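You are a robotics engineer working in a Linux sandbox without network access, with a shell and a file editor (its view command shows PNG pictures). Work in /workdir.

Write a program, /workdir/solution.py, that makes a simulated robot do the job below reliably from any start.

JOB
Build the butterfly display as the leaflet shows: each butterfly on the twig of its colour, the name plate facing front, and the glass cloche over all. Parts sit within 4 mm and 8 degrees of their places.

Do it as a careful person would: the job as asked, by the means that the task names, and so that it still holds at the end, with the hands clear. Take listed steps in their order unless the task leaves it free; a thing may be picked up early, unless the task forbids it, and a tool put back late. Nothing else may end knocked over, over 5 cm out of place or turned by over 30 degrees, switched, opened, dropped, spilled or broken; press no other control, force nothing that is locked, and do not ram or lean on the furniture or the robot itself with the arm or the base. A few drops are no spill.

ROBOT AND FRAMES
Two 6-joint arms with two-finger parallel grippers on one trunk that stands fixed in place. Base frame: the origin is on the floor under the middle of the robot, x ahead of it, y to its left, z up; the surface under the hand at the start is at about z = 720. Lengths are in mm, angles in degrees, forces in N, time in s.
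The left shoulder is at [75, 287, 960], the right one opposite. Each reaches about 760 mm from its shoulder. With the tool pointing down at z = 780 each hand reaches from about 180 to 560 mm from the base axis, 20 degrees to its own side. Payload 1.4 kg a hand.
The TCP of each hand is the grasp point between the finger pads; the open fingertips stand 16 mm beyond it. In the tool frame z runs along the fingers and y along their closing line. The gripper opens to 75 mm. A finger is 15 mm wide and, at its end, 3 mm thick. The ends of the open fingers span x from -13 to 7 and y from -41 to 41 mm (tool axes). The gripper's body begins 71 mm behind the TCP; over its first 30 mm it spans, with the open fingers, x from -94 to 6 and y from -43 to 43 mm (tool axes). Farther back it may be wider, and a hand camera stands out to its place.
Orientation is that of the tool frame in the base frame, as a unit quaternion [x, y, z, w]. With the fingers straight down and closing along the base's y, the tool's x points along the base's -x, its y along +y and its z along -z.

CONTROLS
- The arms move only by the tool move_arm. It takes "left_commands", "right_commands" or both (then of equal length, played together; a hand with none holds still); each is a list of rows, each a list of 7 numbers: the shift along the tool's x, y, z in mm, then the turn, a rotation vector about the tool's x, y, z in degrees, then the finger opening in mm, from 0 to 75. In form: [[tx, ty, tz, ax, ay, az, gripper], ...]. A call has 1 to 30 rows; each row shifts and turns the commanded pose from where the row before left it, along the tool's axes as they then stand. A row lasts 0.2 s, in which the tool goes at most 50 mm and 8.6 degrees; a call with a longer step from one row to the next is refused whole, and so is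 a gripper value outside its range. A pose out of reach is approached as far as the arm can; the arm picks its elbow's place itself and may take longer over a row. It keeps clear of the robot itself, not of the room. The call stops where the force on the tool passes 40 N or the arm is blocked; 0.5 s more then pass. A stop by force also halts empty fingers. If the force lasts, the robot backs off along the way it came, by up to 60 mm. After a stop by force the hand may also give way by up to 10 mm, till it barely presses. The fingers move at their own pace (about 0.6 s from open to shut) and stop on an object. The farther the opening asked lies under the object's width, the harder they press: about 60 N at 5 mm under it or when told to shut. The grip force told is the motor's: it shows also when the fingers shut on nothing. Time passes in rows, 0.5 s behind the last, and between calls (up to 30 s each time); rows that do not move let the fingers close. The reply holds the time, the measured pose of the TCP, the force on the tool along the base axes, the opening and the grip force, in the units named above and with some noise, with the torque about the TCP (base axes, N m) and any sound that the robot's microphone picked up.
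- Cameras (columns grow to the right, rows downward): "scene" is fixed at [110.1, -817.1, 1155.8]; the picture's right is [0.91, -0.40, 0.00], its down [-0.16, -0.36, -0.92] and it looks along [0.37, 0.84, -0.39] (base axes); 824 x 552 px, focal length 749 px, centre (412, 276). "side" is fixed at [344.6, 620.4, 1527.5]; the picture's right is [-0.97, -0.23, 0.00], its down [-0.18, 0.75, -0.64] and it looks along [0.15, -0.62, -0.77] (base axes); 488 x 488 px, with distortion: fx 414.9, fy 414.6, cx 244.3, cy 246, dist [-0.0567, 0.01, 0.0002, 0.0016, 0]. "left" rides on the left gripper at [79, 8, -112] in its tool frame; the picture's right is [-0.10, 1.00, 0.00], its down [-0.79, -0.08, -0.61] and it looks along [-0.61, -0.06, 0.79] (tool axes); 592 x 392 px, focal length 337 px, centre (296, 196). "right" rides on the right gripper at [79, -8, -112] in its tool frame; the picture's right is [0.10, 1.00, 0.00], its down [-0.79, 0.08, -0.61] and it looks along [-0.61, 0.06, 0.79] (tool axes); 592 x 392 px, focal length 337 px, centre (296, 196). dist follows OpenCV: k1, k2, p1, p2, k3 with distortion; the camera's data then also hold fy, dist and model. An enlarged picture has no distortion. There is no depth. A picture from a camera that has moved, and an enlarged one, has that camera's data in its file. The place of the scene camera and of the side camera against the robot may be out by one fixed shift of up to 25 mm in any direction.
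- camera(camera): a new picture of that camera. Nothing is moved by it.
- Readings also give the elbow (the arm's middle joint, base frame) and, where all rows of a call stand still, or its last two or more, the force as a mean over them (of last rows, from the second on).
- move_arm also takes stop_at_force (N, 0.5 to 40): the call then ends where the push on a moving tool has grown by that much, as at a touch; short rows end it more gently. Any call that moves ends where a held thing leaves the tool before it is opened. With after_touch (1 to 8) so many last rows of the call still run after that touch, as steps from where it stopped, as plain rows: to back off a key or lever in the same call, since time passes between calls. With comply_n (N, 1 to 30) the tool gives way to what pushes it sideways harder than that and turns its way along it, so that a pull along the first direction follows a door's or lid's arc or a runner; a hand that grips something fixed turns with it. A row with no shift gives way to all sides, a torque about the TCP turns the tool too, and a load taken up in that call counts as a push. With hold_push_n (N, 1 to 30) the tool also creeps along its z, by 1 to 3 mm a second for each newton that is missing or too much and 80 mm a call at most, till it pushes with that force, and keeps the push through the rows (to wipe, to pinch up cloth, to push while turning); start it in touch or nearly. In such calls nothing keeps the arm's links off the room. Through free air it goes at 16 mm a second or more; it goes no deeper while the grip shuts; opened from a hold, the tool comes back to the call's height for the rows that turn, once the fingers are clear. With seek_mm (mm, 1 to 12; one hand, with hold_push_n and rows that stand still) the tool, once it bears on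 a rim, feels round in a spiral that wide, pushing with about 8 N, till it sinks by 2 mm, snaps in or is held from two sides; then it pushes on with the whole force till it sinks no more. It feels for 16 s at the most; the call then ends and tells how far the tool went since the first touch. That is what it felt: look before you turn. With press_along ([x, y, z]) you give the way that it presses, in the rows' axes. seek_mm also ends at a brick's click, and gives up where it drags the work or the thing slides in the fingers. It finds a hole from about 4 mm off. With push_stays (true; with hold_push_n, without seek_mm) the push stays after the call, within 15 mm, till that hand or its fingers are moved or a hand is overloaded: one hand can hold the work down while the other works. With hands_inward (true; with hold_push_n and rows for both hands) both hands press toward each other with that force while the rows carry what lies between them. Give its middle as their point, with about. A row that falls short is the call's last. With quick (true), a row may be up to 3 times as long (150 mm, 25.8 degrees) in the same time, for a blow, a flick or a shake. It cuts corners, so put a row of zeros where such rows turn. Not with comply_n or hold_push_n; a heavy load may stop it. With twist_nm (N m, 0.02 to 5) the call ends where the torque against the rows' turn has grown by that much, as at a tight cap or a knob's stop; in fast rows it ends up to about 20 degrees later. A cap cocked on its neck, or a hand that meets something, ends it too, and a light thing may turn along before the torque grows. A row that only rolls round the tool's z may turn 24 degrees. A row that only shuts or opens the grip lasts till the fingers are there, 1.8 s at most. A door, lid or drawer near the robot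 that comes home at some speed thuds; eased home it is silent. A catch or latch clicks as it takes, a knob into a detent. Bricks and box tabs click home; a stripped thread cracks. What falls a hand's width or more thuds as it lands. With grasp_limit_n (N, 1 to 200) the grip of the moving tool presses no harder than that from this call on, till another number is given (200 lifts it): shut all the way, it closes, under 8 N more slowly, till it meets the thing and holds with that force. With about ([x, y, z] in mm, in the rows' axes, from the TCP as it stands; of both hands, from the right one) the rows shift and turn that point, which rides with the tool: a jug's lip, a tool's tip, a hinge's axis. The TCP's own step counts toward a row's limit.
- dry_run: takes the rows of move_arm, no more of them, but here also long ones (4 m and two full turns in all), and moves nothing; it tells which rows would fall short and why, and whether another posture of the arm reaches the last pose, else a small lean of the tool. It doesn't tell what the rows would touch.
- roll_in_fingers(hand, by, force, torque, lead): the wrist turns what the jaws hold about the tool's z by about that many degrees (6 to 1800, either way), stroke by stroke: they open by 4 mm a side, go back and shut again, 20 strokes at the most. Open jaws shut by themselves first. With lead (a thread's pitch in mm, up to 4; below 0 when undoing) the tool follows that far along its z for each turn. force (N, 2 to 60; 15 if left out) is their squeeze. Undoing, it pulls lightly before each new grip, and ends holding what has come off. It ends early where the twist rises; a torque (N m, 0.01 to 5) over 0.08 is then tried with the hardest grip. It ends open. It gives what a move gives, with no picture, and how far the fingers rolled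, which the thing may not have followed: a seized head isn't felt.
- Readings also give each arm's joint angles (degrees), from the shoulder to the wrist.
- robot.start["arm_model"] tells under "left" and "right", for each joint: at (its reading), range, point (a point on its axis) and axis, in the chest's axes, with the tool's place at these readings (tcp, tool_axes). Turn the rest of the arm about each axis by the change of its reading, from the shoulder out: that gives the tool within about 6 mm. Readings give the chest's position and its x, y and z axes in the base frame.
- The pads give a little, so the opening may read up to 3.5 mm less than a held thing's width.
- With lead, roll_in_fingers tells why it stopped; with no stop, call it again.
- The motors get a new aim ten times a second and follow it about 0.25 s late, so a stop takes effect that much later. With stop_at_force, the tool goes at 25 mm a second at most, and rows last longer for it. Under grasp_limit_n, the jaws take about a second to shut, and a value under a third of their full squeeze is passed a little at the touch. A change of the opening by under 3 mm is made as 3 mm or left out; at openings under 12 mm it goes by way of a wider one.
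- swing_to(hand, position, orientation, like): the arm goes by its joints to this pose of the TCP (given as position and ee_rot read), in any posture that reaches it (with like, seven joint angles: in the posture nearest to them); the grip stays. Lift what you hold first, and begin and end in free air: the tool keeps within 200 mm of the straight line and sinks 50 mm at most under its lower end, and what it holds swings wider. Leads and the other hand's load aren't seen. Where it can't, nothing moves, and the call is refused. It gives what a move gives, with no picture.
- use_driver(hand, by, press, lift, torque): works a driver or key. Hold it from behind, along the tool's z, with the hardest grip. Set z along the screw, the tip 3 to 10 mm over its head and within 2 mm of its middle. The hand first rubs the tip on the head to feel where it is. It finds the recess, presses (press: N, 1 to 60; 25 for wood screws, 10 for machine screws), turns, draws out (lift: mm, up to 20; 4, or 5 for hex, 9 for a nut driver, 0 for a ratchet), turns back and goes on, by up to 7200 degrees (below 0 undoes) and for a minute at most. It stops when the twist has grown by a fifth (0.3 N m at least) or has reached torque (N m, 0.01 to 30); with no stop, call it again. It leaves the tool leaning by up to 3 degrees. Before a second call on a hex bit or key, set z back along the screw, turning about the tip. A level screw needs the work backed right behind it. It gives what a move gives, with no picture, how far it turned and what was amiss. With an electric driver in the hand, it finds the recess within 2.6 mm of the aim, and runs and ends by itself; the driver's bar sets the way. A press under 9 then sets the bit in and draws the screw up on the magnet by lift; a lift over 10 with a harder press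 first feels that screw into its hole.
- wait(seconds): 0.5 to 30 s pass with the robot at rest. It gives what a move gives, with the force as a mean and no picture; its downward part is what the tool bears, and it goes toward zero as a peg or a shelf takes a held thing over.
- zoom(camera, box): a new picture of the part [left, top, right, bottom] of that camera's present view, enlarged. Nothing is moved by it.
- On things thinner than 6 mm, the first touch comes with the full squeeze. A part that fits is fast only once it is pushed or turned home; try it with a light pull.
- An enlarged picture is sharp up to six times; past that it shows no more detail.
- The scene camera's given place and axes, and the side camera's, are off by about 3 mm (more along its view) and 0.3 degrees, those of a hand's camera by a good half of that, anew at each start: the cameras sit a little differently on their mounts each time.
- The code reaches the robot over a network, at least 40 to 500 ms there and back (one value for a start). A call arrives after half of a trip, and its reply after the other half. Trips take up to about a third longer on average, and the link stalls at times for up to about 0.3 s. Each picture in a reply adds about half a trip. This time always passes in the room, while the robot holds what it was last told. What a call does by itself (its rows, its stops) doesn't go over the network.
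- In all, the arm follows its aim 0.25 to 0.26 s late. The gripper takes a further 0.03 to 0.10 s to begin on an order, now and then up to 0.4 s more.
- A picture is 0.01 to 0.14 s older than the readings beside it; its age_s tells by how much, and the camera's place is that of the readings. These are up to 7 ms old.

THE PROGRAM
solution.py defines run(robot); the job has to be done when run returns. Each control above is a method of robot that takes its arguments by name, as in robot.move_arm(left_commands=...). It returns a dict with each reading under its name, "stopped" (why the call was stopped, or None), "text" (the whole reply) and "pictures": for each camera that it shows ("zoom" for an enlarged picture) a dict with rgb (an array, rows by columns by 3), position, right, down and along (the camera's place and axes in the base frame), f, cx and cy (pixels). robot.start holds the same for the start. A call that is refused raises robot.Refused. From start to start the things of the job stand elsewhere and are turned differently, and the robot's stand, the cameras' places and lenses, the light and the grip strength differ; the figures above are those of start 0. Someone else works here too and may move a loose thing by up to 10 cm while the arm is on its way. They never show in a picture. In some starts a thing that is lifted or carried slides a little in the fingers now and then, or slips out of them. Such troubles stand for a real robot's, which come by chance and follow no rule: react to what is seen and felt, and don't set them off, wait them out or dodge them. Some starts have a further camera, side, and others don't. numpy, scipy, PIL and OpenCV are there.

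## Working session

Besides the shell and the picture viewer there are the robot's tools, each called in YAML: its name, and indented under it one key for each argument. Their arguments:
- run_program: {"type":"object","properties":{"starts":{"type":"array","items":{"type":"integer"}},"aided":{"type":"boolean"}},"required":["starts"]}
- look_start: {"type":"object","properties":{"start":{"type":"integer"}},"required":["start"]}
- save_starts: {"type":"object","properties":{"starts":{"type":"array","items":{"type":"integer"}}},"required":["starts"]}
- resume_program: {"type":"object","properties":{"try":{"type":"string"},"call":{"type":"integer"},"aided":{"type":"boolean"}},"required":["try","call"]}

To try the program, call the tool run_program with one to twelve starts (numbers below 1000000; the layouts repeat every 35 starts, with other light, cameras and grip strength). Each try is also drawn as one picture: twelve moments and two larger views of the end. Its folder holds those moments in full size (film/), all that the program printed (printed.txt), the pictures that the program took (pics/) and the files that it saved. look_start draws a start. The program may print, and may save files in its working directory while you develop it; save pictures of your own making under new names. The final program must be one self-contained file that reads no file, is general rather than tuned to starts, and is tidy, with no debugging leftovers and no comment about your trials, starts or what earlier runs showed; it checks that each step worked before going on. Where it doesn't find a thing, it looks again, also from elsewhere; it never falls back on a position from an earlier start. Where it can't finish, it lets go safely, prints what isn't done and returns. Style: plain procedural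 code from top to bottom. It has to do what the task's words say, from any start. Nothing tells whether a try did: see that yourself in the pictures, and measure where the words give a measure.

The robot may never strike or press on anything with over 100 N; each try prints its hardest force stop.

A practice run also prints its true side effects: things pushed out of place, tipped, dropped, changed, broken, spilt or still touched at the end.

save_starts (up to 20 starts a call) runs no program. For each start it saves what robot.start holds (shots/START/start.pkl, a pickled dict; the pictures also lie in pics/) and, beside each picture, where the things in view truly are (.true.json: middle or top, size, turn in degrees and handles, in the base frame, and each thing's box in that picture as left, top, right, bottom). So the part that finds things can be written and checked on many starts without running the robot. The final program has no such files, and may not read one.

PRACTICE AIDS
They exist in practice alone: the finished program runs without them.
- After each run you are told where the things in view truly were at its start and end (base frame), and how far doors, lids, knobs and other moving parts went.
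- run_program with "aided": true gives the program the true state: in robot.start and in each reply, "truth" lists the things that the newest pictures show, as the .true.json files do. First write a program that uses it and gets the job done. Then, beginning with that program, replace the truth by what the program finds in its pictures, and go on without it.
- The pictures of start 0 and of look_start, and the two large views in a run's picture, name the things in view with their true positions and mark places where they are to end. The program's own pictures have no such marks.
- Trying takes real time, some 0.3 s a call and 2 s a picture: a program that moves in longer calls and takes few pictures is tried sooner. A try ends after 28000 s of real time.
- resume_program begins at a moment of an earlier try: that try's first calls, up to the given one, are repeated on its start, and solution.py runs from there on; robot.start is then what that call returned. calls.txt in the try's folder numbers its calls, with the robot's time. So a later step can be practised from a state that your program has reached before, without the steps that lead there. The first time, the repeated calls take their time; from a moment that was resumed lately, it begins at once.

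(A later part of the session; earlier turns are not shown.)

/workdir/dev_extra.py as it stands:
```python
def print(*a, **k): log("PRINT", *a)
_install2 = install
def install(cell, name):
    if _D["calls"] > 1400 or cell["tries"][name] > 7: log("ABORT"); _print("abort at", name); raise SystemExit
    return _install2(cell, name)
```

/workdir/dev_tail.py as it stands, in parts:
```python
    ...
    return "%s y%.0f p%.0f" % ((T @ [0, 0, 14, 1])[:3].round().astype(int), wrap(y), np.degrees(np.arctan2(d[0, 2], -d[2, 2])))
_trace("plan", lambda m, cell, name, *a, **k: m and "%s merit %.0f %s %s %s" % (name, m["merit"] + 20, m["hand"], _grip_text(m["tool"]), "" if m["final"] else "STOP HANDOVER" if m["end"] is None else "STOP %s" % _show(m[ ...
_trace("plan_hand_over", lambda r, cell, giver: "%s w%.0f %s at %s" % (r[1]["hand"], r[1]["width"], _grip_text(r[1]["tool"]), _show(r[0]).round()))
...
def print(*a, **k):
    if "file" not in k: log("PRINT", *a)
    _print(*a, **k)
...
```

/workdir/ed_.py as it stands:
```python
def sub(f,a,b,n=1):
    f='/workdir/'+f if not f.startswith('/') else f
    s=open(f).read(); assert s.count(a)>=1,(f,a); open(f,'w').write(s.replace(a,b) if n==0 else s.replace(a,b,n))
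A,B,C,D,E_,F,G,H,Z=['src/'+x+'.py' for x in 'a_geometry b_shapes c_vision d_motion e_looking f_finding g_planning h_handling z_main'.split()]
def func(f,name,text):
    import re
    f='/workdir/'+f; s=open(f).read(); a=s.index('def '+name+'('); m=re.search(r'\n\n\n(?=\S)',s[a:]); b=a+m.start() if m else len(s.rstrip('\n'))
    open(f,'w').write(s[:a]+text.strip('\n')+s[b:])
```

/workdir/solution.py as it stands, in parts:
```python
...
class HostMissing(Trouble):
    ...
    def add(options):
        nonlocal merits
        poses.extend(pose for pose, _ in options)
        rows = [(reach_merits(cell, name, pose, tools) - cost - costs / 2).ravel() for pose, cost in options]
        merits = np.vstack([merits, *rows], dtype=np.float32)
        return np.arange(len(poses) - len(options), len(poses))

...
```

```bash
cd /workdir && cat src/e_looking.py src/g_planning.py
```

```text
# ----------------------------------------------------------------- looking

def photograph(cell, arm, point, radius):
    """A picture by this hand's camera, enlarged to a ball round a point."""
    local = apply(inv(tool_of(arm) @ arm["camera"]), point)
    half = np.clip(radius * arm["f"] / max(local[2], 1) / arm["size"][1], 1 / 12, 0.5) * arm["size"]
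    middle = np.clip(arm["centre"] + arm["f"] * local[:2] / max(local[2], 1), half, arm["size"] - half)
    reply = cell["robot"].zoom(camera=arm["hand"], box=[*map(float, middle - half), *map(float, middle + half)])
    shot = reply["pictures"]["zoom"]
    joints = joints_for(arm["hand"], camera_of(shot) @ inv(arm["lens"]))
    fingers = [(piece, inv(arm["camera"]) @ place) for piece, place in hand_pieces(arm["width"])[:8]]
    other = other_arm(cell, arm)
    picture = picture_from(shot, true_tool(arm, joints) @ arm["camera"], point, arm["balance"], fingers,
                           arm_pieces(other, other["joints"], other["width"]))
    return dict(picture, joints=joints, play=arm["play"])


def standing_pieces(cell, without=()):
    """The pieces of all things at rest that can hide something."""
    return [piece for name, pose in cell["poses"].items() if name not in without
            for piece in placed_pieces(name, pose)]


def viewpoints(arm, point, distances, pitches):
    """Reachable joint angles that show a point beyond the fingertips, with the camera's places."""
    yaw, pitch, distance = (grid.ravel() for grid in
                            np.meshgrid(np.arange(-120, 121, 12.0), pitches, distances))
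    tools = pointing(yaw, pitch)
    cameras = tools @ arm["camera"]
    eyes = point - distance[:, None] * (cameras[:, :3, :3] @ unit(np.array([0, -0.3, 1])))
    tools[:, :3, 3] = eyes - cameras[:, :3, 3]
    joints = rough_joints(arm, tools)
    reachable = joint_room(joints) > 4
    return joints[reachable], eyes[reachable]


def go_to_best(cell, arm, joints, costs, gap=25):
    """Travels to the cheapest of these postures that is clear; tells whether there was one.

    The hand rather keeps well away from the glass, which may have been moved.
    """
    other = other_arm(cell, arm)
    if "cloche" in cell["poses"]:
        tools = inv(cell["poses"]["cloche"]) @ true_tool(arm, joints)
        corners = HAND_CORNERS @ np.swapaxes(tools[:, :3, :3], 1, 2) + tools[:, None, :3, 3]
        inside_by = np.minimum(190 - norm(corners[..., :2]), 225 - corners[..., 2]).max(axis=1)
        costs = costs + np.interp(inside_by, (0, 10, 100), (0, 10, 30))
    cloud = obstacles(cell, arm, other_at=other["joints"] if other["holds"] else REST)
    clear = (goal for goal in joints[np.argsort(costs)] if clearance(carried_pieces(arm, goal), cloud, gap) >= gap)
    return any(try_travel(cell, arm, goal) for goal in itertools.islice(clear, 8))


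def look_at(cell, arm, point, radius, count, distances, side=np.zeros(3)):
    """Pictures of a ball round a point, from directions that differ well and lie toward a side."""
    pictures, other = [], other_arm(cell, arm)
    if norm(tool_of(other)[:2, 3] - point[:2]) < 300:
        stand_back(cell, other)
    joints, eyes = viewpoints(arm, point, distances, (-8, 4, 14, 24, 34))
    blind = hidden(point, eyes, [(piece, pose) for piece, pose in standing_pieces(cell)
                                 if depth_in(piece, apply(inv(pose), [point]))[0] < -3])
    for _ in range(count):
        costs = (np.abs(joints - arm["joints"]).max(axis=1) / 8 + norm(eyes - point) / 12 + 25 * blind
                 - 70 * np.minimum(unit(eyes - point) @ side, 0.6))
        for picture in pictures:
            apart = np.degrees(np.arccos(np.clip(unit(eyes - point) @ unit(picture["pose"][:3, 3] - point), -1, 1)))
            costs += np.maximum(40 - apart, 0) ** 2 / 20
        if not go_to_best(cell, arm, joints, costs):
            raise Trouble("the %s hand finds no place to look from" % arm["hand"])
        pictures.append(photograph(cell, arm, point, radius))
    return pictures


def blobs(picture, colour, least):
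    """Rays to the patches of a colour, largest first, with their areas in square radians."""
    mask = (colour_map(picture, colour, 1) > 127).astype(np.uint8)
    _, _, stats, middles = cv2.connectedComponentsWithStats(mask)
    areas = stats[1:, cv2.CC_STAT_AREA] / picture["f"] ** 2
    order = [index for index in np.argsort(-areas) if areas[index] > least]
    return rays(picture, middles[1:][order]), areas[order]


def sight_base(picture, guess, doubt):
    """The base's pose in one picture, with the weights of its six values; None if unsure."""
    for _ in range(3):
        pose = search([picture], "base", [guess], doubt, [])[0]
        pose = fit_edges([picture], "base", pose, (20, 10), reaches=(5, 4, 3, 2))["pose"]
        turns = pose @ spin(2, np.arange(0, 360, 1.5))
        pose = turns[colour_scores([picture], [SPOTS["base"]], turns, 2).argmax()]
        fit = fit_edges([picture], "base", pose, (20, 10), reaches=(4, 3, 2.5, 1.5, 1, 0.7), slack=(0.4, 0.04))
        if fit["support"] > 0.72:
            return fit["pose"], np.linalg.cholesky(inv(inv(fit["information"])[:6, :6])).T
    return None


def find_base(cell):
    """Looks over the table for the moss and makes the base's frame the table frame."""
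    for point, hand in itertools.product(((490, -50, 0), (430, 100, 0), (520, -200, 0)), HANDS[::-1]):
        arm, point = cell["arms"][hand], np.array(point, float)
        joints, _ = viewpoints(arm, point, (360, 390), (4, 16))
        travel(cell, arm, joints[np.abs(joints - REST).max(axis=1).argmin()])
        picture = photograph(cell, arm, point, 190)
        eye = picture["pose"][:3, 3]
        for ray in blobs(picture, "moss", 0.01)[0][:3]:
            middle = eye - ray * eye[2] / ray[2]
            sighting = sight_base(photograph(cell, arm, middle, 100), shift(middle), (12, 2))
            if sighting:
                base = shift(sighting[0][:2, 3].tolist() + [0]) @ spin(2, heading(sighting[0][:, 0]))
                for each in cell["arms"].values():
                    each["mount"] = inv(base) @ each["mount"]
                cell["poses"].update(base=np.eye(4), tray=np.eye(4))
                return
        travel(cell, arm, REST)
    raise Trouble("the base was not found")


def fit_arm(arm, start, sightings, pictures):
    """Fits an arm's mounting, joint offsets, camera and lead to sightings of the base and of its fingertips."""
    shoulder, middle, tips = shift(SHOULDER[arm["hand"]]), SHAPES["base"]["middle"], SHAPES["fingertips"]["middle"]
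    joints, play, seen, weights = map(np.array, zip(*sightings))
    views = [dict(picture, pose=arm["lens"], fingers=[], other_arm=[]) for picture in pictures]
    fingers = fit_edges(views, "fingertips", np.eye(4), (4, 0.01), reaches=FAR + (0.6, 0.6), slack=(0.05, 0.01))
    tips_seen = apply(inv(arm["lens"]) @ fingers["pose"], tips)
    tip_weights = (fingers["support"] > 0.4) / np.array([0.3, 0.3, 0.7])
    doubts = np.r_[np.repeat([25, 2, 1.5, 2.5, 1.5, 0.2], 3), 4, 4]

    def tuned(values):
        return dict(mount=start @ shoulder @ twist(values[:6]) @ inv(shoulder), offsets=values[6:12],
                    camera=arm["lens"] @ twist(values[12:18]), lead=values[18:] + values[9:11] * (4.2, -1.5))

    def residuals(values):
        trial = dict(arm, play=play, **tuned(values))
        bases = true_tool(trial, joints) @ trial["camera"] @ seen
        errors = np.c_[bases[:, :3, :3] @ middle + bases[:, :3, 3] - middle, turn_of(bases)]
        return np.r_[(weights @ errors[..., None]).ravel(), values / doubts,
                     (apply(inv(trial["camera"]), tips) - tips_seen) * tip_weights]

    arm.update(tuned(least_squares(residuals, np.zeros(20), 7, 2.5)))


def calibrate(cell, arm):
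    """Learns an arm's errors and its camera's colour cast from pictures of the base in ten postures.

    Tells whether the base stayed in sight.
    """
    start, sightings, pictures, greens, misses = arm["mount"], [], [], [], 0
    while len(sightings) < 10:
        if misses > 3 or len(pictures) > 20:
            return False
        early = len(sightings) < 2
        joints, _ = viewpoints(arm, np.zeros(3), (330, 400) if early else (250, 320, 400), (-8, 4, 16, 28, 38))
        tips = true_tool(arm, joints)[:, 2, 3]
        costs = np.abs(joints - arm["joints"]).max(axis=1) / 8 + 1000 * (tips < (150 if early else 100))
        if pictures:
            costs -= np.min([norm((joints - each["joints"]) * (2, 1, 1, 1, 1, 0.5)) for each in pictures], axis=0)
        any(go_to_best(cell, arm, joints, costs, gap) for gap in ((50, 35, 25) if early else (25,)))
        picture = photograph(cell, arm, np.zeros(3), 130 if early else 95)
        sighting = sight_base(picture, np.eye(4), (15, 2) if len(sightings) < 3 else (5, 1))
        pictures.append(picture)
        misses = 0 if sighting else misses + 1
        if sighting:
            sightings.append((picture["joints"], picture["play"], inv(picture["pose"]) @ sighting[0], sighting[1]))
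            fit_arm(arm, start, sightings, pictures)
            moss = project(picture, apply(sighting[0], ring(55, 0)))
            greens.append(np.exp(np.median(sample(picture["log"], moss[None])[0], axis=0)) - DIMMEST)
    arm["balance"] = arm["balance"] * MOSS_RGB / np.median(greens, axis=0)
    stand_back(cell, arm)
    return True


# ---------------------------------------------------------------- planning

def grips_for(*holds):
    """Ways to hold a part, from (point, width, fingertips' reach past it, cost, headings, pitches[, rolls])."""
    rows = np.array([(*point, width, bite, cost + abs(pitch) / 15, yaw, pitch, roll)
                     for point, width, bite, cost, headings, pitches, *rolls in holds
                     for yaw in headings for pitch in pitches for roll in rolls or [0]], float)
    width, bite, cost, yaw, pitch, roll = rows[:, 3:].T
    return dict(tools=shift(rows[:, :3]) @ pointing(yaw, pitch) @ spin(2, roll) @ shift(np.outer(bite - 16, UP)),
                widths=width, costs=cost)


def end_to_end(length, bite):
    """The hold that takes an ornament away from a wall that it lies against."""
    return (0, 0, length / 2), length, bite, 12, range(0, 360, 5), [90], -90, 90


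def sleeve_holds(sleeves):
    return [((*polar(radius, angle), top - 5), 12.2, 3, 6 * (radius > 0), range(0, 360, 15), range(-135, 136, 15))
            for radius, angle, top in sleeves.values()]


AROUND, LEANS, FINE_LEANS = range(0, 360, 10), range(-130, 131, 10), range(-130, 131, 5)
GRIPS = {
    "fir cone": grips_for(((0, 0, 23), 20.6, 5, 0, AROUND, LEANS),
                          ((0, 0, 17), 20, 4, 3, AROUND, [*range(-150, -89, 5), *range(90, 151, 5)]),
                          end_to_end(43, 3)),
    "toadstool": grips_for(((0, 0, 33), 25, 5, 0, AROUND, LEANS),
                           ((0, 0, 17), 12.5, 3, 0, AROUND, [*range(-170, -89, 10), *range(90, 181, 10)]),
                           end_to_end(41, 1)),
    "snail": grips_for(((0, 0, 20), 22, 6, 0, AROUND, LEANS), ((0, 0, 20), 22, 4, 9, AROUND, LEANS), end_to_end(31, 3)),
    "name plate": grips_for(((0, 0, 22), 5, 5, 0, (90, -90), FINE_LEANS),
                            ((0, 0, 20), 56, -1, 8, (0, 180), FINE_LEANS),
                            ((0, 0, 20), 56, -4, 9, (0, 180), FINE_LEANS)),
    "lower branch": grips_for(((0, 0, 52), 27, 8, 0, AROUND, LEANS), *sleeve_holds(LOWER_SLEEVES)),
    "upper branch": grips_for(((0, 0, 47), 19, 5, 2, AROUND, LEANS), *sleeve_holds(UPPER_SLEEVES)),
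    "cloche": grips_for(((0, 0, 202), 26, 11, 0, AROUND, range(-90, 91, 5))),
    **dict.fromkeys(BUTTERFLIES, grips_for(*[
        ((0, 0, height), 12, bite, cost + extra, headings, FINE_LEANS)
        for height, bite, cost in ((17, 2, 0), (18.5, 2, 1), (18, 0, 2))
        for headings, extra in (((90, -90), 0), ((79, 101, -79, -101), 1.5))],
        *[((0, 0, height), 12, bite, 6, (0, 12, -12, 180, 168, -168), FINE_LEANS)
          for height, bite in ((18, 2), (14, 0))])),
}
# what each part sits on, where on that, and how deep it goes in
SEATS = {
    **{name: ("base", shift(*at, -8.7), 8.7) for name, at in RINGS.items()},
    "name plate": ("base", shift(SLOT_X, 0, -9), 9),
    "lower branch": ("base", shift(TRUNK_X, 0, -13.3), 13.3),
    "upper branch": ("lower branch", shift(0, 0, 50.2), 13.8),
    **{colour + " butterfly": (host, shift(*polar(radius, angle), top - 12), 12)
       for host, sleeves in (("lower branch", LOWER_SLEEVES), ("upper branch", UPPER_SLEEVES))
       for colour, (radius, angle, top) in sleeves.items()},
    "cloche": ("base", shift(0, 0, -8.3), 7),
}
ROUND = (*RINGS, "cloche")
LYING_TILT = {"lower branch": 35, "upper branch": 0, "fir cone": 90, "snail": 90, "toadstool": 76}
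# the holders on the tray that take each part, and the steps in degrees in which it fits them
SOCKETS = {"name plate": (HOLDERS["name plate"], 180),
           **dict.fromkeys(STANDS, (shift([(*at, -32) for at in STANDS.values()]), 90)),
           **{name: (HOLDERS[name], 20) for name in BUTTERFLIES}}
BACK_OFF, LIFT, CLOCHE_LIFT, SPARE_OPENING = 45.0, 35.0, 200.0, 14.0
TIGHTEST, NEVER = -2.5, -999.0


def seat_of(cell, name):
    host, place, _ = SEATS[name]
    return cell["poses"][host] @ place


def true_seat(cell, name):
    """A part's seat with each branch in the middle of its play."""
    host, place, _ = SEATS[name]
    return (true_seat(cell, host) if host in STANDS else cell["poses"][host]) @ place


def yaws_of(cell, name):
    """By how much a part is turned in its seat, and by how much against the base."""
    return turn_of(inv(np.array([seat_of(cell, name), true_seat(cell, name)])) @ cell["poses"][name])[:, 2]


def reach_merits(cell, name, pose, tools):
    """For each hand and grip, 0 or less: how far the joints stay from their limits at this pose.

    An ornament is best held with the fingers closing from the sides, as the other hand can then watch it well.
    """
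    tools = pose @ tools
    above = np.flatnonzero((tools[:, 2, :3] @ HAND_CORNERS.T).min(axis=1) + tools[:, 2, 3] > TABLE)
    lift = shift(0, 0, CLOCHE_LIFT if name == "cloche" else LIFT)
    stages = np.array([tools[above], tools[above] @ shift(0, 0, -BACK_OFF), lift @ tools[above]])
    merits = np.full((2, len(tools)), NEVER)
    for side, hand in enumerate(HANDS):
        room = joint_room(rough_joints(cell["arms"][hand], stages)).min(axis=0)
        merits[side, above] = np.where(room > 1, np.minimum(room, 12) - 12, NEVER)
    return merits - 4 * (name in RINGS) * tools[:, 0, 1] ** 2


def fits_hand(name, tool, width):
    """Whether the shut hand touches a part only with its pads."""
    own = apply(inv(tool), SHAPES[name]["cloud"])
    return all(depth_in(piece, own - place[:3, 3]).max() < -0.1 for piece, place in hand_pieces(width + 2))


def gap_at(arm, tool, width, cloud):
    """The least gap round the shut hand at a pose, and round the open hand on its way there."""
    gap = 6.0
    for back, spare in ((0, 0), (0, SPARE_OPENING), (BACK_OFF / 3, SPARE_OPENING), (BACK_OFF, SPARE_OPENING)):
        if gap > TIGHTEST:
            joints = motor_joints(arm, tool @ shift(0, 0, -back))
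            if joint_room(joints) < 0:
                return NEVER
            pieces = arm_pieces(arm, joints, width + spare)
            gap = min(gap, clearance(pieces if spare else pieces[:8], cloud, 6))
    return gap


def rocked(pose, yaws, tilts, yaw_cost):
    """A butterfly's pose turned on its pin and tipped toward the robot, each with its cost."""
    return [(shift(pose[:3, 3]) @ shift(0, 0, 10) @ spin(1, -tilt) @ shift(0, 0, -10) @ frame(pose[:3, :3])
             @ spin(2, yaw), yaw_cost * abs(yaw) + 1.5 * tilt) for yaw in yaws for tilt in tilts]


def starts_for(name, pose):
    """The poses that the grip may be aimed at, each with its cost."""
    return rocked(pose, (0,), (0, 4), 0) if name in BUTTERFLIES and tilt_of(pose) < 15 else [(pose, 0)]


def ends_for(name, seat):
    """The poses in which a part may go into its seat, each with its cost."""
    if name in BUTTERFLIES:
        return rocked(seat, (0, -3, 3), (0, 2), 2.5)
    return [(pose, 0) for pose in (seat @ UPRIGHTS if name in ROUND else [seat])]


def free_spots(cloud, radius):
    """Up to eight points of the tray, well apart, with more than this radius free round them."""
    spots, found = sheet((-150, -420, 0), (270, 0, 0), (0, 840, 0), 15), []
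    free = cKDTree(cloud[:2, (cloud[2] < 180) & (cloud[2] > TRAY + 1)].T).query(spots[:, :2])[0]
    while len(found) < 8 and free.max() > radius:
        found.append(spots[free.argmax()])
        free[norm(spots - found[-1]) < 90] = 0
    return found


def stopovers(cell, name, pose, cloud):
    """Where a part can be set down to be gripped anew: free holders and free places on the tray."""
    others = np.array([middle_of(other, place)[:2] for other, place in cell["poses"].items() if other != name])
    holders, step = SOCKETS.get(name, ((), 360))
    found = [place @ spin(2, yaw) for place in holders if norm(others - place[:2, 3]).min() > 40
             for yaw in range(0, 360, step)]
    attitudes = [frame(pose[:3, :3])] if name not in HOLDERS or tilt_of(pose) > 45 else []
    attitudes += [spin(1, LYING_TILT[name])] if name in LYING_TILT else []
    for spot in free_spots(cloud, SHAPES[name]["radius"] + 3):
        for attitude, yaw in itertools.product(attitudes, range(0, 360, 20)):
            placed = shift(spot) @ spin(2, yaw) @ attitude @ shift(-SHAPES[name]["middle"])
            found.append(shift(0, 0, -height_over_floor(name, placed)) @ placed)
    return [(pose, 0) for pose in found]


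def best_chain(merits, stages):
    """The best (from pose, to pose, grip) moves through stages of poses, with their merit."""
    totals, choices = np.zeros(len(stages[0])), []
    for here, there in zip(stages, stages[1:]):
        held = totals[:, None] + merits[here]
        placed = held.max(axis=0) + merits[there]
        grips, totals = placed.argmax(axis=1), placed.max(axis=1)
        choices.append((here, there, held[:, grips].argmax(axis=0), grips))
    index, chain = totals.argmax(), []
    for here, there, origins, grips in choices[::-1]:
        chain.insert(0, (here[origins[index]], there[index], grips[index]))
        index = origins[index]
    return totals.max(), chain


def plan(cell, name, regrip=False, away_from=None):
    """The next move of a part: into its seat, or to a stopover if no one grip will do; None if there is none.

    With away_from, a point, it only goes to a stopover well away from that.
    A butterfly that is in its sleeve already may be turned there by a part of the way.
    The more often the part has been tried, the more chance has a say in the grip.
    """
    holder, tries = holder_of(cell, name), cell["tries"][name]
    cloud = obstacles(cell, cell["arms"]["left"], [name], shove=2 * max(tries - 4, 0))
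    tools, widths, costs = (GRIPS[name][key] for key in ("tools", "widths", "costs"))
    costs = costs + RANDOM.uniform(0, 6 * max(tries - 1, 0), len(costs))
    if holder:
        tools, widths, costs = np.r_[[inv(holder["held"])], tools], np.r_[holder["width"], widths], np.r_[0, costs]
    now = held_pose(holder) if holder else cell["poses"][name]
    now = shift(0, 0, max(-height_over_floor(name, now), 0)) @ now
    poses, merits, checked = [], np.zeros((0, 2 * len(tools)), np.float32), set()

    def add(options):
        nonlocal merits
        poses.extend(pose for pose, _ in options)
        rows = [(reach_merits(cell, name, pose, tools) - cost - costs / 2).ravel() for pose, cost in options]
        merits = np.vstack([merits, *rows], dtype=np.float32)
        return np.arange(len(poses) - len(options), len(poses))

    def check(row, column):
        side, grip = divmod(column, len(tools))
        checked.add((row, column))
        if not (holder and grip == 0) and not fits_hand(name, tools[grip], widths[grip]):
            merits[:, [grip, grip + len(tools)]] = NEVER
            return False
        gap = gap_at(cell["arms"][HANDS[side]], poses[row] @ tools[grip], widths[grip], cloud)
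        merits[row, column] += 1 - 0.4 * (6 - gap) ** 2 + 8 * min(gap, 0) if gap > TIGHTEST else NEVER
        return gap > TIGHTEST

    def solve(stages):
        for effort in range(2500 * all(map(len, stages))):
            merit, chain = best_chain(merits, stages)
            fresh = [(row, grip) for *rows, grip in chain for row in rows if (row, grip) not in checked]
            if merit < NEVER / 2 or not fresh:
                return merit - 20 * len(chain), chain
            if all(check(row, grip) for row, grip in fresh):
                for row, grip in fresh:
                    merits[row, grip] += effort / 100
        return NEVER, []

    in_sleeve = name in BUTTERFLIES and not holder and norm((now - seat_of(cell, name))[:3, 3]) < 8
    if away_from is None:
        goals = ends_for(name, seat_of(cell, name))
        goals += [(between(seat_of(cell, name), now, left), 60 * left) for left in (0.4, 0.7) if in_sleeve]
    else:
        goals = [goal for goal in stopovers(cell, name, now, cloud) if norm(middle_of(name, goal[0]) - away_from) > 130]
    starts, ends = add(starts_for(name, now)), add(goals)
    if holder:
        column = HANDS.index(holder["hand"]) * len(tools)
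        merits[:, len(tools) - column] = merits[starts] = NEVER
        merits[0, column] = 0
        checked.add((0, column))
    merit, chain = (NEVER, []) if regrip else solve([starts, ends])
    if merit < -55 and not (merit > NEVER / 2 and (holder or name in HOLDERS)):
        stops = add(stopovers(cell, name, now, cloud))
        if holder:
            merits[stops, len(tools) - column] = NEVER
        for count in (1, 2):
            if merit < -55 - 45 * (count - 1):
                merit, chain = max((merit, chain), solve([starts] + [stops] * count + [ends]))
        if holder and merit < NEVER / 2:
            merit, chain = solve([starts, stops])
    if merit < NEVER / 2:
        return None
    start, end, column = chain[0]
    side, grip = divmod(column, len(tools))
    return dict(hand=HANDS[side], tool=tools[grip], width=widths[grip], aim=inv(now) @ poses[start],
                start=poses[start], end=poses[end], final=end in ends and away_from is None,
                in_place=end in ends and in_sleeve, away_from=away_from, merit=merit)
```

```bash
cd /workdir && cp -r src src_059 && python3 build.py final && awk 'length>120' solution.py | wc -l && (python3 -m pyflakes solution.py || true) && python3 - <<'E'
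import ast,re,collections
s=open('solution.py').read(); t=ast.parse(s)
names=set()
for n in t.body:
    if isinstance(n,(ast.FunctionDef,ast.ClassDef)): names.add(n.name)
    if isinstance(n,ast.Assign):
        for x in n.targets: names|={y.id for y in ast.walk(x) if isinstance(y,ast.Name)}
used=collections.Counter(n.id for n in ast.walk(t) if isinstance(n,ast.Name) and isinstance(n.ctx,ast.Load))
print('unused',[n for n in names if not used[n]])
for f in ast.walk(t):
    if isinstance(f,ast.FunctionDef):
        ld={n.id for n in ast.walk(f) if isinstance(n,ast.Name) and isinstance(n.ctx,ast.Load)}
        st={n.id for n in ast.walk(f) if isinstance(n,ast.Name) and isinstance(n.ctx,ast.Store)}|{a.arg for a in f.args.args}
        u=st-ld-{'_'}
        if u: print(f.name,u)
print([k for k in set(re.findall(r'\b(\w+)=',s)) if s.count('"%s"'%k)==0 and len(re.findall(r'\b%s\b'%k,s))<3])
print(re.findall(r'open\(|pickle|truth|/workdir|start \d|run \d',s))
E
grep -n "merit=merit\|\[\"merit\"\]" solution.py dev_tail.py | cut -c1-150
```

```text
2441 lines
0
unused ['run']
['regrip', 'invalid', 'nan', 'initial', 'return_index', 'dtype', 'sdepth', 'grasp_limit_n', 'borderMode']
[]
solution.py:1896:                in_place=end in ends and in_sleeve, away_from=away_from, merit=merit)
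dev_tail.py:72:_trace("plan", lambda m, cell, name, *a, **k: m and "%s merit %.0f %s %s %s" % (name, m["merit"] + 20, m["hand"], _grip_text(m["tool"])
python3.13: No module named pyflakes
```

```bash
cd /workdir && python3 - <<'E'
from ed_ import *
sub(G,', away_from=away_from, merit=merit)',', away_from=away_from)')
s=open('dev_tail.py').read().replace('m["merit"] + 20','0'); open('dev_tail.py','w').write(s)
E
python3 - <<'E'
import re
s=''.join(open(f).read() for f in sorted(__import__('glob').glob('/workdir/src/*.py')))
import ast
t=ast.parse(s); keys=set()
for n in ast.walk(t):
    if isinstance(n,ast.Call) and (getattr(n.func,'id','')=='dict' or getattr(n.func,'attr','')=='update'):
        keys|={k.arg for k in n.keywords if k.arg}
print([k for k in keys if '"%s"'%k not in s])
E
rm -rf src_059; cp -r src src_059; python3 build.py final; python3 -c "import time;t=time.time();import solution;print(time.time()-t)"
```

```text
[]
2441 lines
2.11922287940979
```

run_program:
  starts: [25,26,27,28,29]

```text
start 25: the program ran to its end; ended at 1644 s after 1020 calls; force stops 0; side effects: none; picture: runs/059_start25/film.png
truly, at the start (base frame, mm): round cloche base middle [522.0, -100.0, 747.0], turned -90.0 degrees; lower branch middle [367.0, 64.0, 754.0], turned -125.0 degrees; blue butterfly middle [502.0, -360.0, 763.0], turned -90.0 degrees; orange butterfly middle [577.0, -390.0, 763.0], turned -90.0 degrees; white butterfly middle [427.0, -405.0, 763.0], turned -90.0 degrees; green butterfly middle [577.0, -240.0, 763.0], turned -90.0 degrees; upper branch middle [557.0, 98.0, 764.0], turned 8.0 degrees; yellow butterfly middle [427.0, -480.0, 763.0], turned -90.0 degrees; red butterfly middle [577.0, -315.0, 763.0], turned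 -90.0 degrees; pink butterfly middle [427.0, -330.0, 763.0], turned -90.0 degrees; teal butterfly middle [502.0, -435.0, 763.0], turned -90.0 degrees; purple butterfly middle [502.0, -285.0, 763.0], turned -90.0 degrees; snail shell middle [374.0, 383.0, 735.0], turned 121.0 degrees; toadstool middle [477.0, 370.0, 741.0], turned -61.0 degrees; fir cone middle [415.0, 376.0, 742.0], turned 3.0 degrees; butterfly name plate middle [382.0, -100.0, 748.0], turned -90.0 degrees
truly, at the end (base frame, mm): round cloche base middle [522.0, -100.0, 747.0], turned -90.0 degrees; lower branch middle [542.0, -100.0, 784.0], turned -90.0 degrees; blue butterfly middle [524.0, -47.0, 816.0], turned -90.0 degrees; orange butterfly middle [524.0, -150.0, 816.0], turned -91.0 degrees; white butterfly middle [565.0, -73.0, 816.0], turned -94.0 degrees; green butterfly middle [566.0, -124.0, 816.0], turned -90.0 degrees; upper branch middle [523.0, -100.0, 837.0], turned -92.0 degrees; yellow butterfly middle [499.0, -70.0, 870.0], turned -92.0 degrees; red butterfly middle [498.0, -129.0, 870.0], turned -90.0 degrees; pink butterfly middle [549.0, -67.0, 870.0], turned -92.0 degrees; teal butterfly middle [547.0, -135.0, 870.0], turned -90.0 degrees; purple butterfly middle [524.0, -101.0, 889.0], turned -92.0 degrees; snail shell middle [488.0, -100.0, 773.0], turned 159.0 degrees; toadstool middle [488.0, -57.0, 778.0], turned -48.0 degrees; fir cone middle [488.0, -143.0, 779.0], turned 15.0 degrees; butterfly name plate middle [462.0, -100.0, 771.0], turned -90.0 degrees
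snail: it does not go in; trying again
The display is complete.

start 26: the program ran to its end; ended at 1297 s after 935 calls; force stops 0; side effects: none; picture: runs/059_start26/film.png
truly, at the start (base frame, mm): round cloche base middle [522.0, -100.0, 747.0], turned -90.0 degrees; lower branch middle [335.0, 147.0, 742.0], turned 47.0 degrees; blue butterfly middle [502.0, -360.0, 763.0], turned -90.0 degrees; orange butterfly middle [577.0, -390.0, 763.0], turned -90.0 degrees; white butterfly middle [427.0, -405.0, 763.0], turned -90.0 degrees; green butterfly middle [577.0, -240.0, 763.0], turned -90.0 degrees; upper branch middle [541.0, 85.0, 764.0], turned 77.0 degrees; yellow butterfly middle [427.0, -480.0, 763.0], turned -90.0 degrees; red butterfly middle [577.0, -315.0, 763.0], turned -90.0 degrees; pink butterfly middle [427.0, -330.0, 763.0], turned -90.0 degrees; teal butterfly middle [502.0, -435.0, 763.0], turned -90.0 degrees; purple butterfly middle [502.0, -285.0, 763.0], turned -90.0 degrees; snail shell middle [460.0, 263.0, 744.0], turned 87.0 degrees; toadstool middle [372.0, 244.0, 750.0], turned 80.0 degrees; fir cone middle [493.0, 387.0, 742.0], turned -125.0 degrees; butterfly name plate middle [382.0, -100.0, 748.0], turned -90.0 degrees
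truly, at the end (base frame, mm): round cloche base middle [522.0, -100.0, 747.0], turned -90.0 degrees; lower branch middle [542.0, -100.0, 784.0], turned -90.0 degrees; blue butterfly middle [527.0, -48.0, 816.0], turned -92.0 degrees; orange butterfly middle [524.0, -152.0, 816.0], turned -91.0 degrees; white butterfly middle [565.0, -74.0, 816.0], turned -90.0 degrees; green butterfly middle [567.0, -127.0, 816.0], turned -88.0 degrees; upper branch middle [523.0, -100.0, 837.0], turned -90.0 degrees; yellow butterfly middle [500.0, -69.0, 870.0], turned -92.0 degrees; red butterfly middle [500.0, -131.0, 870.0], turned -89.0 degrees; pink butterfly middle [545.0, -66.0, 870.0], turned -90.0 degrees; teal butterfly middle [547.0, -134.0, 870.0], turned -92.0 degrees; purple butterfly middle [526.0, -102.0, 889.0], turned -90.0 degrees; snail shell middle [488.0, -100.0, 773.0], turned 108.0 degrees; toadstool middle [488.0, -57.0, 778.0], turned 61.0 degrees; fir cone middle [488.0, -143.0, 779.0], turned -137.0 degrees; butterfly name plate middle [462.0, -100.0, 771.0], turned -90.0 degrees
The display is complete.

start 27: the program ran to its end; ended at 552 s after 319 calls; force stops 0; side effects: none; picture: runs/059_start27/film.png
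truly, at the start (base frame, mm): round cloche base middle [532.0, -50.0, 747.0], turned -89.0 degrees; lower branch middle [504.0, 167.0, 748.0], turned -16.0 degrees; blue butterfly middle [516.0, -310.0, 763.0], turned -89.0 degrees; orange butterfly middle [592.0, -339.0, 763.0], turned -89.0 degrees; white butterfly middle [442.0, -356.0, 763.0], turned -89.0 degrees; green butterfly middle [589.0, -189.0, 763.0], turned -89.0 degrees; upper branch middle [368.0, 75.0, 764.0], turned 99.0 degrees; yellow butterfly middle [443.0, -431.0, 763.0], turned -89.0 degrees; red butterfly middle [590.0, -264.0, 763.0], turned -89.0 degrees; pink butterfly middle [441.0, -281.0, 763.0], turned -89.0 degrees; teal butterfly middle [518.0, -385.0, 763.0], turned -89.0 degrees; purple butterfly middle [515.0, -235.0, 763.0], turned -89.0 degrees; snail shell middle [384.0, 360.0, 744.0], turned 91.0 degrees; toadstool middle [381.0, 408.0, 741.0], turned 16.0 degrees; fir cone middle [528.0, 409.0, 742.0], turned -10.0 degrees; butterfly name plate middle [392.0, -52.0, 748.0], turned -89.0 degrees
truly, at the end (base frame, mm): round cloche base middle [532.0, -50.0, 747.0], turned -89.0 degrees; lower branch middle [504.0, 167.0, 748.0], turned -16.0 degrees; blue butterfly middle [516.0, -310.0, 763.0], turned -89.0 degrees; orange butterfly middle [592.0, -339.0, 763.0], turned -89.0 degrees; white butterfly middle [442.0, -356.0, 763.0], turned -89.0 degrees; green butterfly middle [589.0, -189.0, 763.0], turned -89.0 degrees; upper branch middle [368.0, 75.0, 764.0], turned 99.0 degrees; yellow butterfly middle [443.0, -431.0, 763.0], turned -89.0 degrees; red butterfly middle [590.0, -264.0, 763.0], turned -89.0 degrees; pink butterfly middle [441.0, -281.0, 763.0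], turned -89.0 degrees; teal butterfly middle [518.0, -385.0, 763.0], turned -89.0 degrees; purple butterfly middle [515.0, -235.0, 763.0], turned -89.0 degrees; snail shell middle [498.0, -50.0, 773.0], turned 106.0 degrees; toadstool middle [497.0, -7.0, 778.0], turned 18.0 degrees; fir cone middle [715.0, -22.0, 732.0], turned -131.0 degrees; butterfly name plate middle [472.0, -50.0, 771.0], turned -89.0 degrees
fir cone: it is not in the fingers
fir cone: no grip reaches both the part and its seat
fir cone: no grip reaches both the part and its seat
fir cone: no grip reaches both the part and its seat
fir cone: no grip reaches both the part and its seat
fir cone: no grip reaches both the part and its seat
fir cone: no grip reaches both the part and its seat
fir cone: no grip reaches both the part and its seat
fir cone: no grip reaches both the part and its seat
fir cone: no grip reaches both the part and its seat
fir cone: no grip reaches both the part and its seat
fir cone: no grip reaches both the part and its seat
Stopped: the fir cone would not go into its place.
Not done: fir cone, lower branch, blue butterfly, white butterfly, green butterfly, orange butterfly, upper branch, pink butterfly, yellow butterfly, purple butterfly, teal butterfly, red butterfly, cloche.

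start 28: the program ran to its end; ended at 1188 s after 860 calls; force stops 0; side effects: none; picture: runs/059_start28/film.png
truly, at the start (base frame, mm): round cloche base middle [463.0, -51.0, 747.0], turned -89.0 degrees; lower branch middle [340.0, 110.0, 754.0], turned -89.0 degrees; blue butterfly middle [445.0, -311.0, 763.0], turned -89.0 degrees; orange butterfly middle [521.0, -340.0, 763.0], turned -89.0 degrees; white butterfly middle [371.0, -357.0, 763.0], turned -89.0 degrees; green butterfly middle [519.0, -190.0, 763.0], turned -89.0 degrees; upper branch middle [459.0, 132.0, 764.0], turned -81.0 degrees; yellow butterfly middle [372.0, -432.0, 763.0], turned -89.0 degrees; red butterfly middle [520.0, -265.0, 763.0], turned -89.0 degrees; pink butterfly middle [370.0, -282.0, 763.0], turned -89.0 degrees; teal butterfly middle [446.0, -386.0, 763.0], turned -89.0 degrees; purple butterfly middle [445.0, -236.0, 763.0], turned -89.0 degrees; snail shell middle [433.0, 439.0, 735.0], turned 137.0 degrees; toadstool middle [412.0, 227.0, 750.0], turned 22.0 degrees; fir cone middle [347.0, 442.0, 742.0], turned 37.0 degrees; butterfly name plate middle [323.0, -52.0, 748.0], turned -89.0 degrees
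truly, at the end (base frame, mm): round cloche base middle [463.0, -51.0, 747.0], turned -89.0 degrees; lower branch middle [483.0, -51.0, 784.0], turned -90.0 degrees; blue butterfly middle [465.0, 2.0, 816.0], turned -90.0 degrees; orange butterfly middle [465.0, -103.0, 816.0], turned -88.0 degrees; white butterfly middle [508.0, -26.0, 816.0], turned -90.0 degrees; green butterfly middle [505.0, -75.0, 816.0], turned -90.0 degrees; upper branch middle [464.0, -51.0, 837.0], turned -90.0 degrees; yellow butterfly middle [440.0, -20.0, 870.0], turned -90.0 degrees; red butterfly middle [439.0, -82.0, 870.0], turned -89.0 degrees; pink butterfly middle [488.0, -16.0, 870.0], turned -90.0 degrees; teal butterfly middle [489.0, -84.0, 870.0], turned -90.0 degrees; purple butterfly middle [468.0, -50.0, 889.0], turned -92.0 degrees; snail shell middle [429.0, -51.0, 773.0], turned -38.0 degrees; toadstool middle [428.0, -7.0, 778.0], turned 64.0 degrees; fir cone middle [429.0, -94.0, 779.0], turned 72.0 degrees; butterfly name plate middle [403.0, -52.0, 771.0], turned -89.0 degrees
The display is complete.

start 29: the program ran to its end; ended at 1218 s after 898 calls; force stops 0; side effects: none; picture: runs/059_start29/film.png
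truly, at the start (base frame, mm): round cloche base middle [533.0, -4.0, 747.0], turned -91.0 degrees; lower branch middle [382.0, 103.0, 745.0], turned -91.0 degrees; blue butterfly middle [508.0, -263.0, 763.0], turned -91.0 degrees; orange butterfly middle [583.0, -295.0, 763.0], turned -91.0 degrees; white butterfly middle [433.0, -307.0, 763.0], turned -91.0 degrees; green butterfly middle [585.0, -145.0, 763.0], turned -91.0 degrees; upper branch middle [608.0, 175.0, 768.0], turned -91.0 degrees; yellow butterfly middle [431.0, -382.0, 763.0], turned -91.0 degrees; red butterfly middle [584.0, -220.0, 763.0], turned -91.0 degrees; pink butterfly middle [434.0, -232.0, 763.0], turned -91.0 degrees; teal butterfly middle [507.0, -338.0, 763.0], turned -91.0 degrees; purple butterfly middle [510.0, -188.0, 763.0], turned -91.0 degrees; snail shell middle [534.0, 224.0, 744.0], turned -138.0 degrees; toadstool middle [428.0, 428.0, 750.0], turned -50.0 degrees; fir cone middle [388.0, 307.0, 751.0], turned 52.0 degrees; butterfly name plate middle [393.0, -1.0, 748.0], turned -91.0 degrees
truly, at the end (base frame, mm): round cloche base middle [533.0, -4.0, 747.0], turned -91.0 degrees; lower branch middle [553.0, -4.0, 784.0], turned -91.0 degrees; blue butterfly middle [538.0, 47.0, 816.0], turned -91.0 degrees; orange butterfly middle [535.0, -54.0, 816.0], turned -91.0 degrees; white butterfly middle [577.0, 23.0, 816.0], turned -90.0 degrees; green butterfly middle [578.0, -31.0, 816.0], turned -90.0 degrees; upper branch middle [534.0, -4.0, 837.0], turned -89.0 degrees; yellow butterfly middle [511.0, 24.0, 870.0], turned -88.0 degrees; red butterfly middle [511.0, -34.0, 870.0], turned -90.0 degrees; pink butterfly middle [557.0, 29.0, 870.0], turned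 -90.0 degrees; teal butterfly middle [557.0, -39.0, 870.0], turned -91.0 degrees; purple butterfly middle [537.0, -6.0, 889.0], turned -88.0 degrees; snail shell middle [499.0, -3.0, 773.0], turned -149.0 degrees; toadstool middle [500.0, 40.0, 778.0], turned -48.0 degrees; fir cone middle [499.0, -47.0, 779.0], turned 56.0 degrees; butterfly name plate middle [474.0, -3.0, 771.0], turned -91.0 degrees
The display is complete.
```

View /workdir/runs/059_start27/film.png

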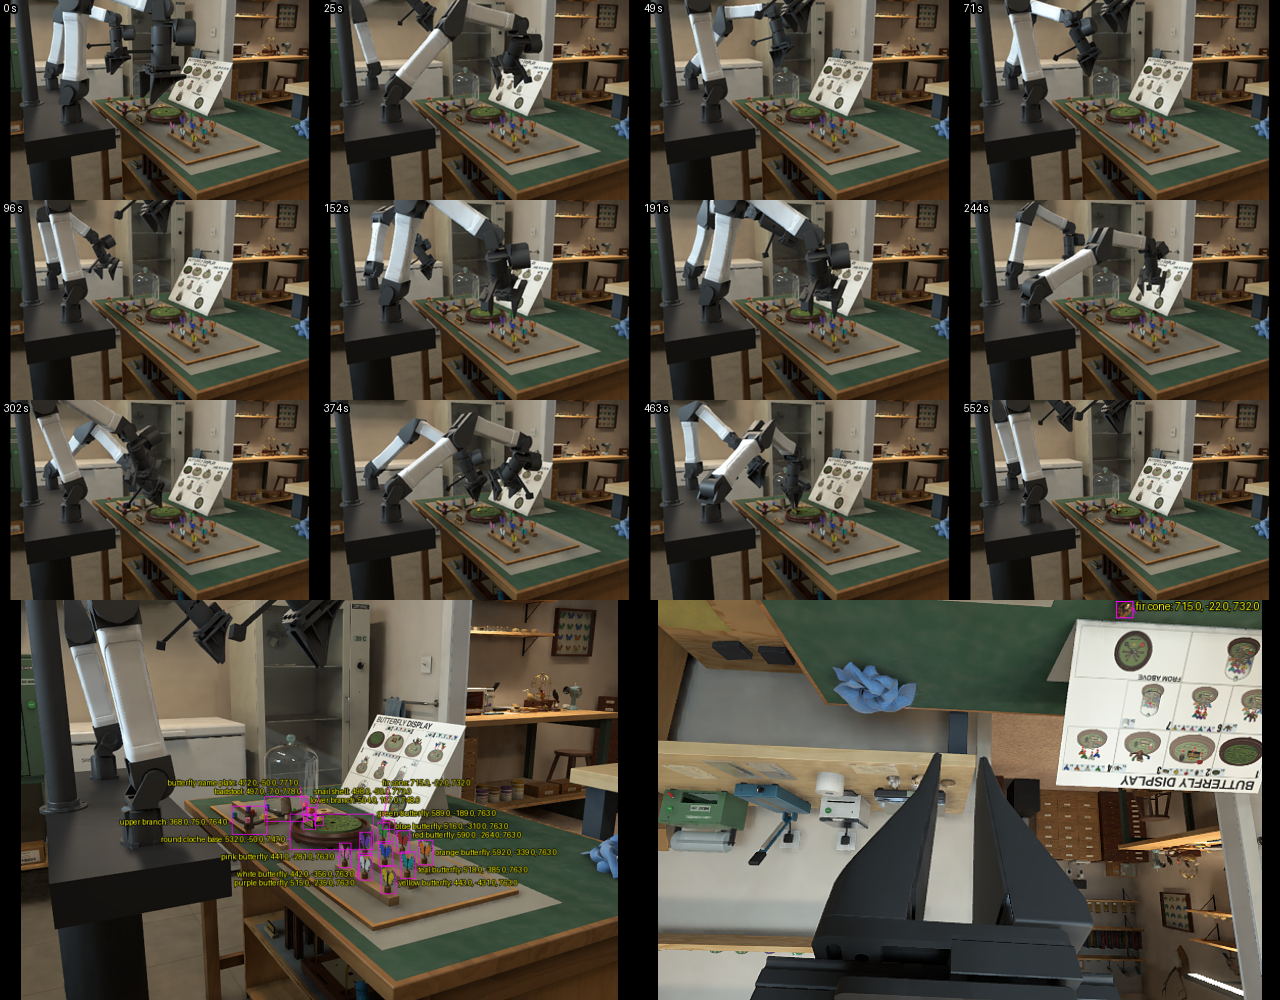

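```bash
cd /workdir; sed -n 70,135p runs/059_start27/calls.txt | tr '\n' ';'; ls runs/059_start27/pics | grep png | sed -n 35,70p | tr '\n' ' '
```

```text
70 113.7 s move_arm;71 114.0 s zoom;72 116.1 s move_arm;73 116.4 s zoom;74 119.2 s move_arm;75 119.5 s zoom;76 151.6 s move_arm;77 151.8 s zoom;78 154.2 s move_arm;79 154.5 s zoom;80 158.4 s move_arm;81 158.6 s zoom;82 160.5 s move_arm;83 160.8 s zoom;84 163.6 s move_arm;85 163.9 s zoom;86 171.5 s move_arm;87 171.8 s zoom;88 174.3 s move_arm;89 174.5 s zoom;90 176.7 s move_arm;91 178.0 s move_arm;92 179.4 s move_arm;93 181.5 s move_arm;94 183.3 s move_arm;95 184.9 s move_arm;96 191.1 s move_arm;97 194.3 s move_arm;98 196.9 s move_arm;99 197.2 s zoom;100 199.9 s move_arm;101 200.2 s zoom;102 203.6 s move_arm;103 203.8 s zoom;104 207.2 s move_arm;105 207.5 s zoom;106 209.8 s move_arm;107 210.1 s zoom;108 213.5 s move_arm;109 213.8 s zoom;110 217.6 s move_arm;111 217.9 s zoom;112 220.6 s move_arm;113 220.9 s zoom;114 223.3 s move_arm;115 223.5 s zoom;116 227.2 s move_arm;117 227.4 s zoom;118 229.8 s move_arm;119 230.1 s zoom;120 233.2 s move_arm;121 233.5 s zoom;122 238.7 s move_arm;123 238.9 s zoom;124 241.3 s move_arm;125 241.6 s zoom;126 244.2 s move_arm;127 244.4 s zoom;128 254.3 s move_arm;129 254.6 s zoom;130 257.4 s move_arm;131 257.6 s zoom;132 262.9 s move_arm;133 264.3 s move_arm;134 264.5 s zoom;135 267.3 s move_arm;082_zoom.png 084_zoom.png 086_zoom.png 089_zoom.png 091_zoom.png 094_zoom.png 097_zoom.png 099_zoom.png 101_zoom.png 104_zoom.png 106_zoom.png 109_zoom.png 111_zoom.png 123_zoom.png 125_zoom.png 128_zoom.png 130_zoom.png 132_zoom.png 134_zoom.png 137_zoom.png 139_zoom.png 141_zoom.png 143_zoom.png 146_zoom.png 148_zoom.png 150_zoom.png 152_zoom.png 155_zoom.png 157_zoom.png 160_zoom.png 163_zoom.png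 166_zoom.png 182_zoom.png 183_zoom.png 186_zoom.png 189_zoom.png 
```

```bash
cd /workdir && grep -H "PRINT.*not in the fingers" runs/0[2-5]*/log.txt | cut -c6-110; cat dev_extra.py | head -30; sed -n 1,60p dev_tail.py | cut -c1-220
```

```text
021_start3/log.txt:[144 220s] PRINT snail: it is not in the fingers
027_start41/log.txt:[892 1490s] PRINT cloche: it is not in the fingers
028_start41/log.txt:[925 1564s] PRINT cloche: it is not in the fingers
032_start44/log.txt:[106 199s] PRINT fir cone: it is not in the fingers
032_start51/log.txt:[441 685s] PRINT green butterfly: it is not in the fingers
032_start51/log.txt:[845 1443s] PRINT orange butterfly: it is not in the fingers
032_start52/log.txt:[371 510s] PRINT white butterfly: it is not in the fingers
032_start52/log.txt:[414 578s] PRINT green butterfly: it is not in the fingers
032_start54/log.txt:[160 282s] PRINT snail: it is not in the fingers
032_start54/log.txt:[306 528s] PRINT name plate: it is not in the fingers
032_start54/log.txt:[465 756s] PRINT white butterfly: it is not in the fingers
032_start54/log.txt:[550 934s] PRINT green butterfly: it is not in the fingers
032_start55/log.txt:[98 187s] PRINT fir cone: it is not in the fingers
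032_start55/log.txt:[168 298s] PRINT snail: it is not in the fingers
032_start55/log.txt:[431 697s] PRINT white butterfly: it is not in the fingers
032_start55/log.txt:[743 1326s] PRINT green butterfly: it is not in the fingers
032_start58/log.txt:[99 195s] PRINT fir cone: it is not in the fingers
032_start58/log.txt:[190 328s] PRINT snail: it is not in the fingers
032_start58/log.txt:[596 909s] PRINT orange butterfly: it is not in the fingers
036_start142/log.txt:[799 1241s] PRINT cloche: it is not in the fingers
050_start357/log.txt:[478 803s] PRINT fir cone: it is not in the fingers
056_start385/log.txt:[195 286s] PRINT toadstool: it is not in the fingers
def print(*a, **k): log("PRINT", *a)
_install2 = install
def install(cell, name):
    if _D["calls"] > 1400 or cell["tries"][name] > 7: log("ABORT"); _print("abort at", name); raise SystemExit
    return _install2(cell, name)


# ======================================================= development logging
import pickle as _pk, time as _tm, traceback as _tb, os as _os
np.set_printoptions(precision=2, suppress=True, linewidth=200)
_D = dict(n=0, calls=0, t0=_tm.time(), time=0, cell=None)
_LOG = open("log.txt", "w", buffering=1)
import builtins as _bi
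def log(*a): _bi.print("[%d %.0fs]" % (_D["calls"], _D["time"]), *a, file=_LOG)
def _show(pose): return np.r_[pose[:3, 3], turn_of(pose)]
class _Proxy:
    def __init__(s, r): s.r = r; s.start = r.start; s.Refused = r.Refused
    def __getattr__(s, name):
        def f(**k):
            r = getattr(s.r, name)(**k); _D["calls"] += 1; _D["reply"] = r; _D["time"] = r.get("time", _D["time"])
            if name == "move_arm":
                h = "left" if "left_commands" in k else "right"
                _D.setdefault("moves", []).append((_D["calls"], h, k, {a: b for a, b in r.items() if a != "pictures"}, _D["cell"]["arms"][h]["command"].copy()))
                odd = [l for l in r["text"].split("\n") if ":" not in l or any(w in l.lower() for w in ("reach", "short", "sound", "heard", "thud", "click", "seek", "felt"))]
                if r["stopped"] or odd: log("   !", h, r["stopped"], odd)
            return r
        return f
_PIECES = {id(p): i for i, p in enumerate([*FINGERS[-1], *FINGERS[1], *PALM, *ARM_PIECES.values()])}
_photograph = photograph
def photograph(cell, arm, point, radius):
    p = _photograph(cell, arm, point, radius); p["n"] = _D["calls"]; shot = _D["reply"]["pictures"]["zoom"]
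    cv2.imwrite("p%04d.png" % p["n"], shot["rgb"][:, :, ::-1])
    _pk.dump(dict(shot={a: b for a, b in shot.items() if a != "rgb"}, pose=p["pose"], hand=arm["hand"], point=point, radius=radius, arms=cell["arms"], poses=cell["poses"],
                  blockers=[(_PIECES[id(a)], p["pose"] @ b) for a, b in p["fingers"]] + [(_PIECES[id(a)], b) for a, b in p["other_arm"]]), open("p%04d.pkl" % p["n"], "wb"))
    return p
def _trace(name, fmt):
    g = globals().get(name)
    if g is None: return
    def f(*a, **k):
        t = _tm.time()
        try: r = g(*a, **k)
        except Trouble as e: log(name, "TROUBLE", e); raise
        try: log(name, fmt(r, *a, **k), "(%.1fs)" % (_tm.time() - t))
        except Exception as e: log(name, "fmt error", repr(e))
        return r
    globals()[name] = f
def _record(pictures, name, pose):
    _D.setdefault("fits", []).append((_D["calls"], [p.get("n") for p in pictures], [dict(name=name, pose=pose)], [p["pose"] for p in pictures]))
    return "#%d %s" % (len(_D["fits"]) - 1, [p.get("n") for p in pictures])
_fit_edges = fit_edges
def fit_edges(pictures, name, *a, **k):
    r = _fit_edges(pictures, name, *a, **k); _D["last"] = (_D.get("last", []) + [r])[-16:]; return r
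def _match_text(r, cell, pictures, name, pose, doubt, slack=None):
    f = [f for f in _D["last"] if np.allclose(f["pose"], r[0])][0]
    return "%s %s %s d%s r%.2f s%.2f" % (_record(f["pictures"], name, r[0]), name, _show(r[0]).round(1), np.r_[r[0][:3, 3] - pose[:3, 3], turn_of(r[0] @ inv(pose))].round(1), r[1], f["support"])
def _reg_text(r, cell, pictures, host, blockers=()):
    if r is None: return "%s %s NONE" % (_record(pictures, host, cell["poses"][host]), host)
    c = cell["poses"][host][:3, 3]
    return "%s %s s%.2f tilt %.1f yaw %.1f %s" % (_record(r, host, cell["poses"][host]), host, _D["last"][-1]["support"], tilt_of(cell["poses"][host]), turn_of(cell["poses"][host])[2], " ".join(str((apply(a["pose"] @ inv
_match = match
_trace("match", _match_text)
_trace("registered", _reg_text)
_trace("glance", lambda r, cell, arm, name, pose: "%s %s d%s" % (_record(_D["last"][-1]["pictures"], name, r), name, (middle_of(name, r) - middle_of(name, pose)).round(1)))
_trace("fit_held", lambda r, cell, pictures, name, start: "%s s%.2f d%s" % (_record(r["pictures"], name, r["pose"]).split(" [")[0], r["support"], _show(inv(start) @ r["pose"]).round(1)))
_trace("observe", lambda r, cell, arm, host, place: "off %s drift %s" % (_show(inv(cell["poses"][host] @ place) @ r[0]).round(1), r[1].round(1)))
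```

```bash
cd /workdir && python3 - <<'E'
import cv2,numpy as np
d='runs/059_start27/pics/'
ns=[109,111,123,125,128,157,160,163,166]
ims=[cv2.resize(cv2.imread(d+'%03d_zoom.png'%n),(480,318)) for n in ns]
for I,n in zip(ims,ns): cv2.putText(I,str(n),(4,14),0,.5,(0,255,255),1)
cv2.imwrite('v/a.png',np.vstack([np.hstack(ims[i:i+3]) for i in (0,3,6)]))
E
```

```text
(no output)
```

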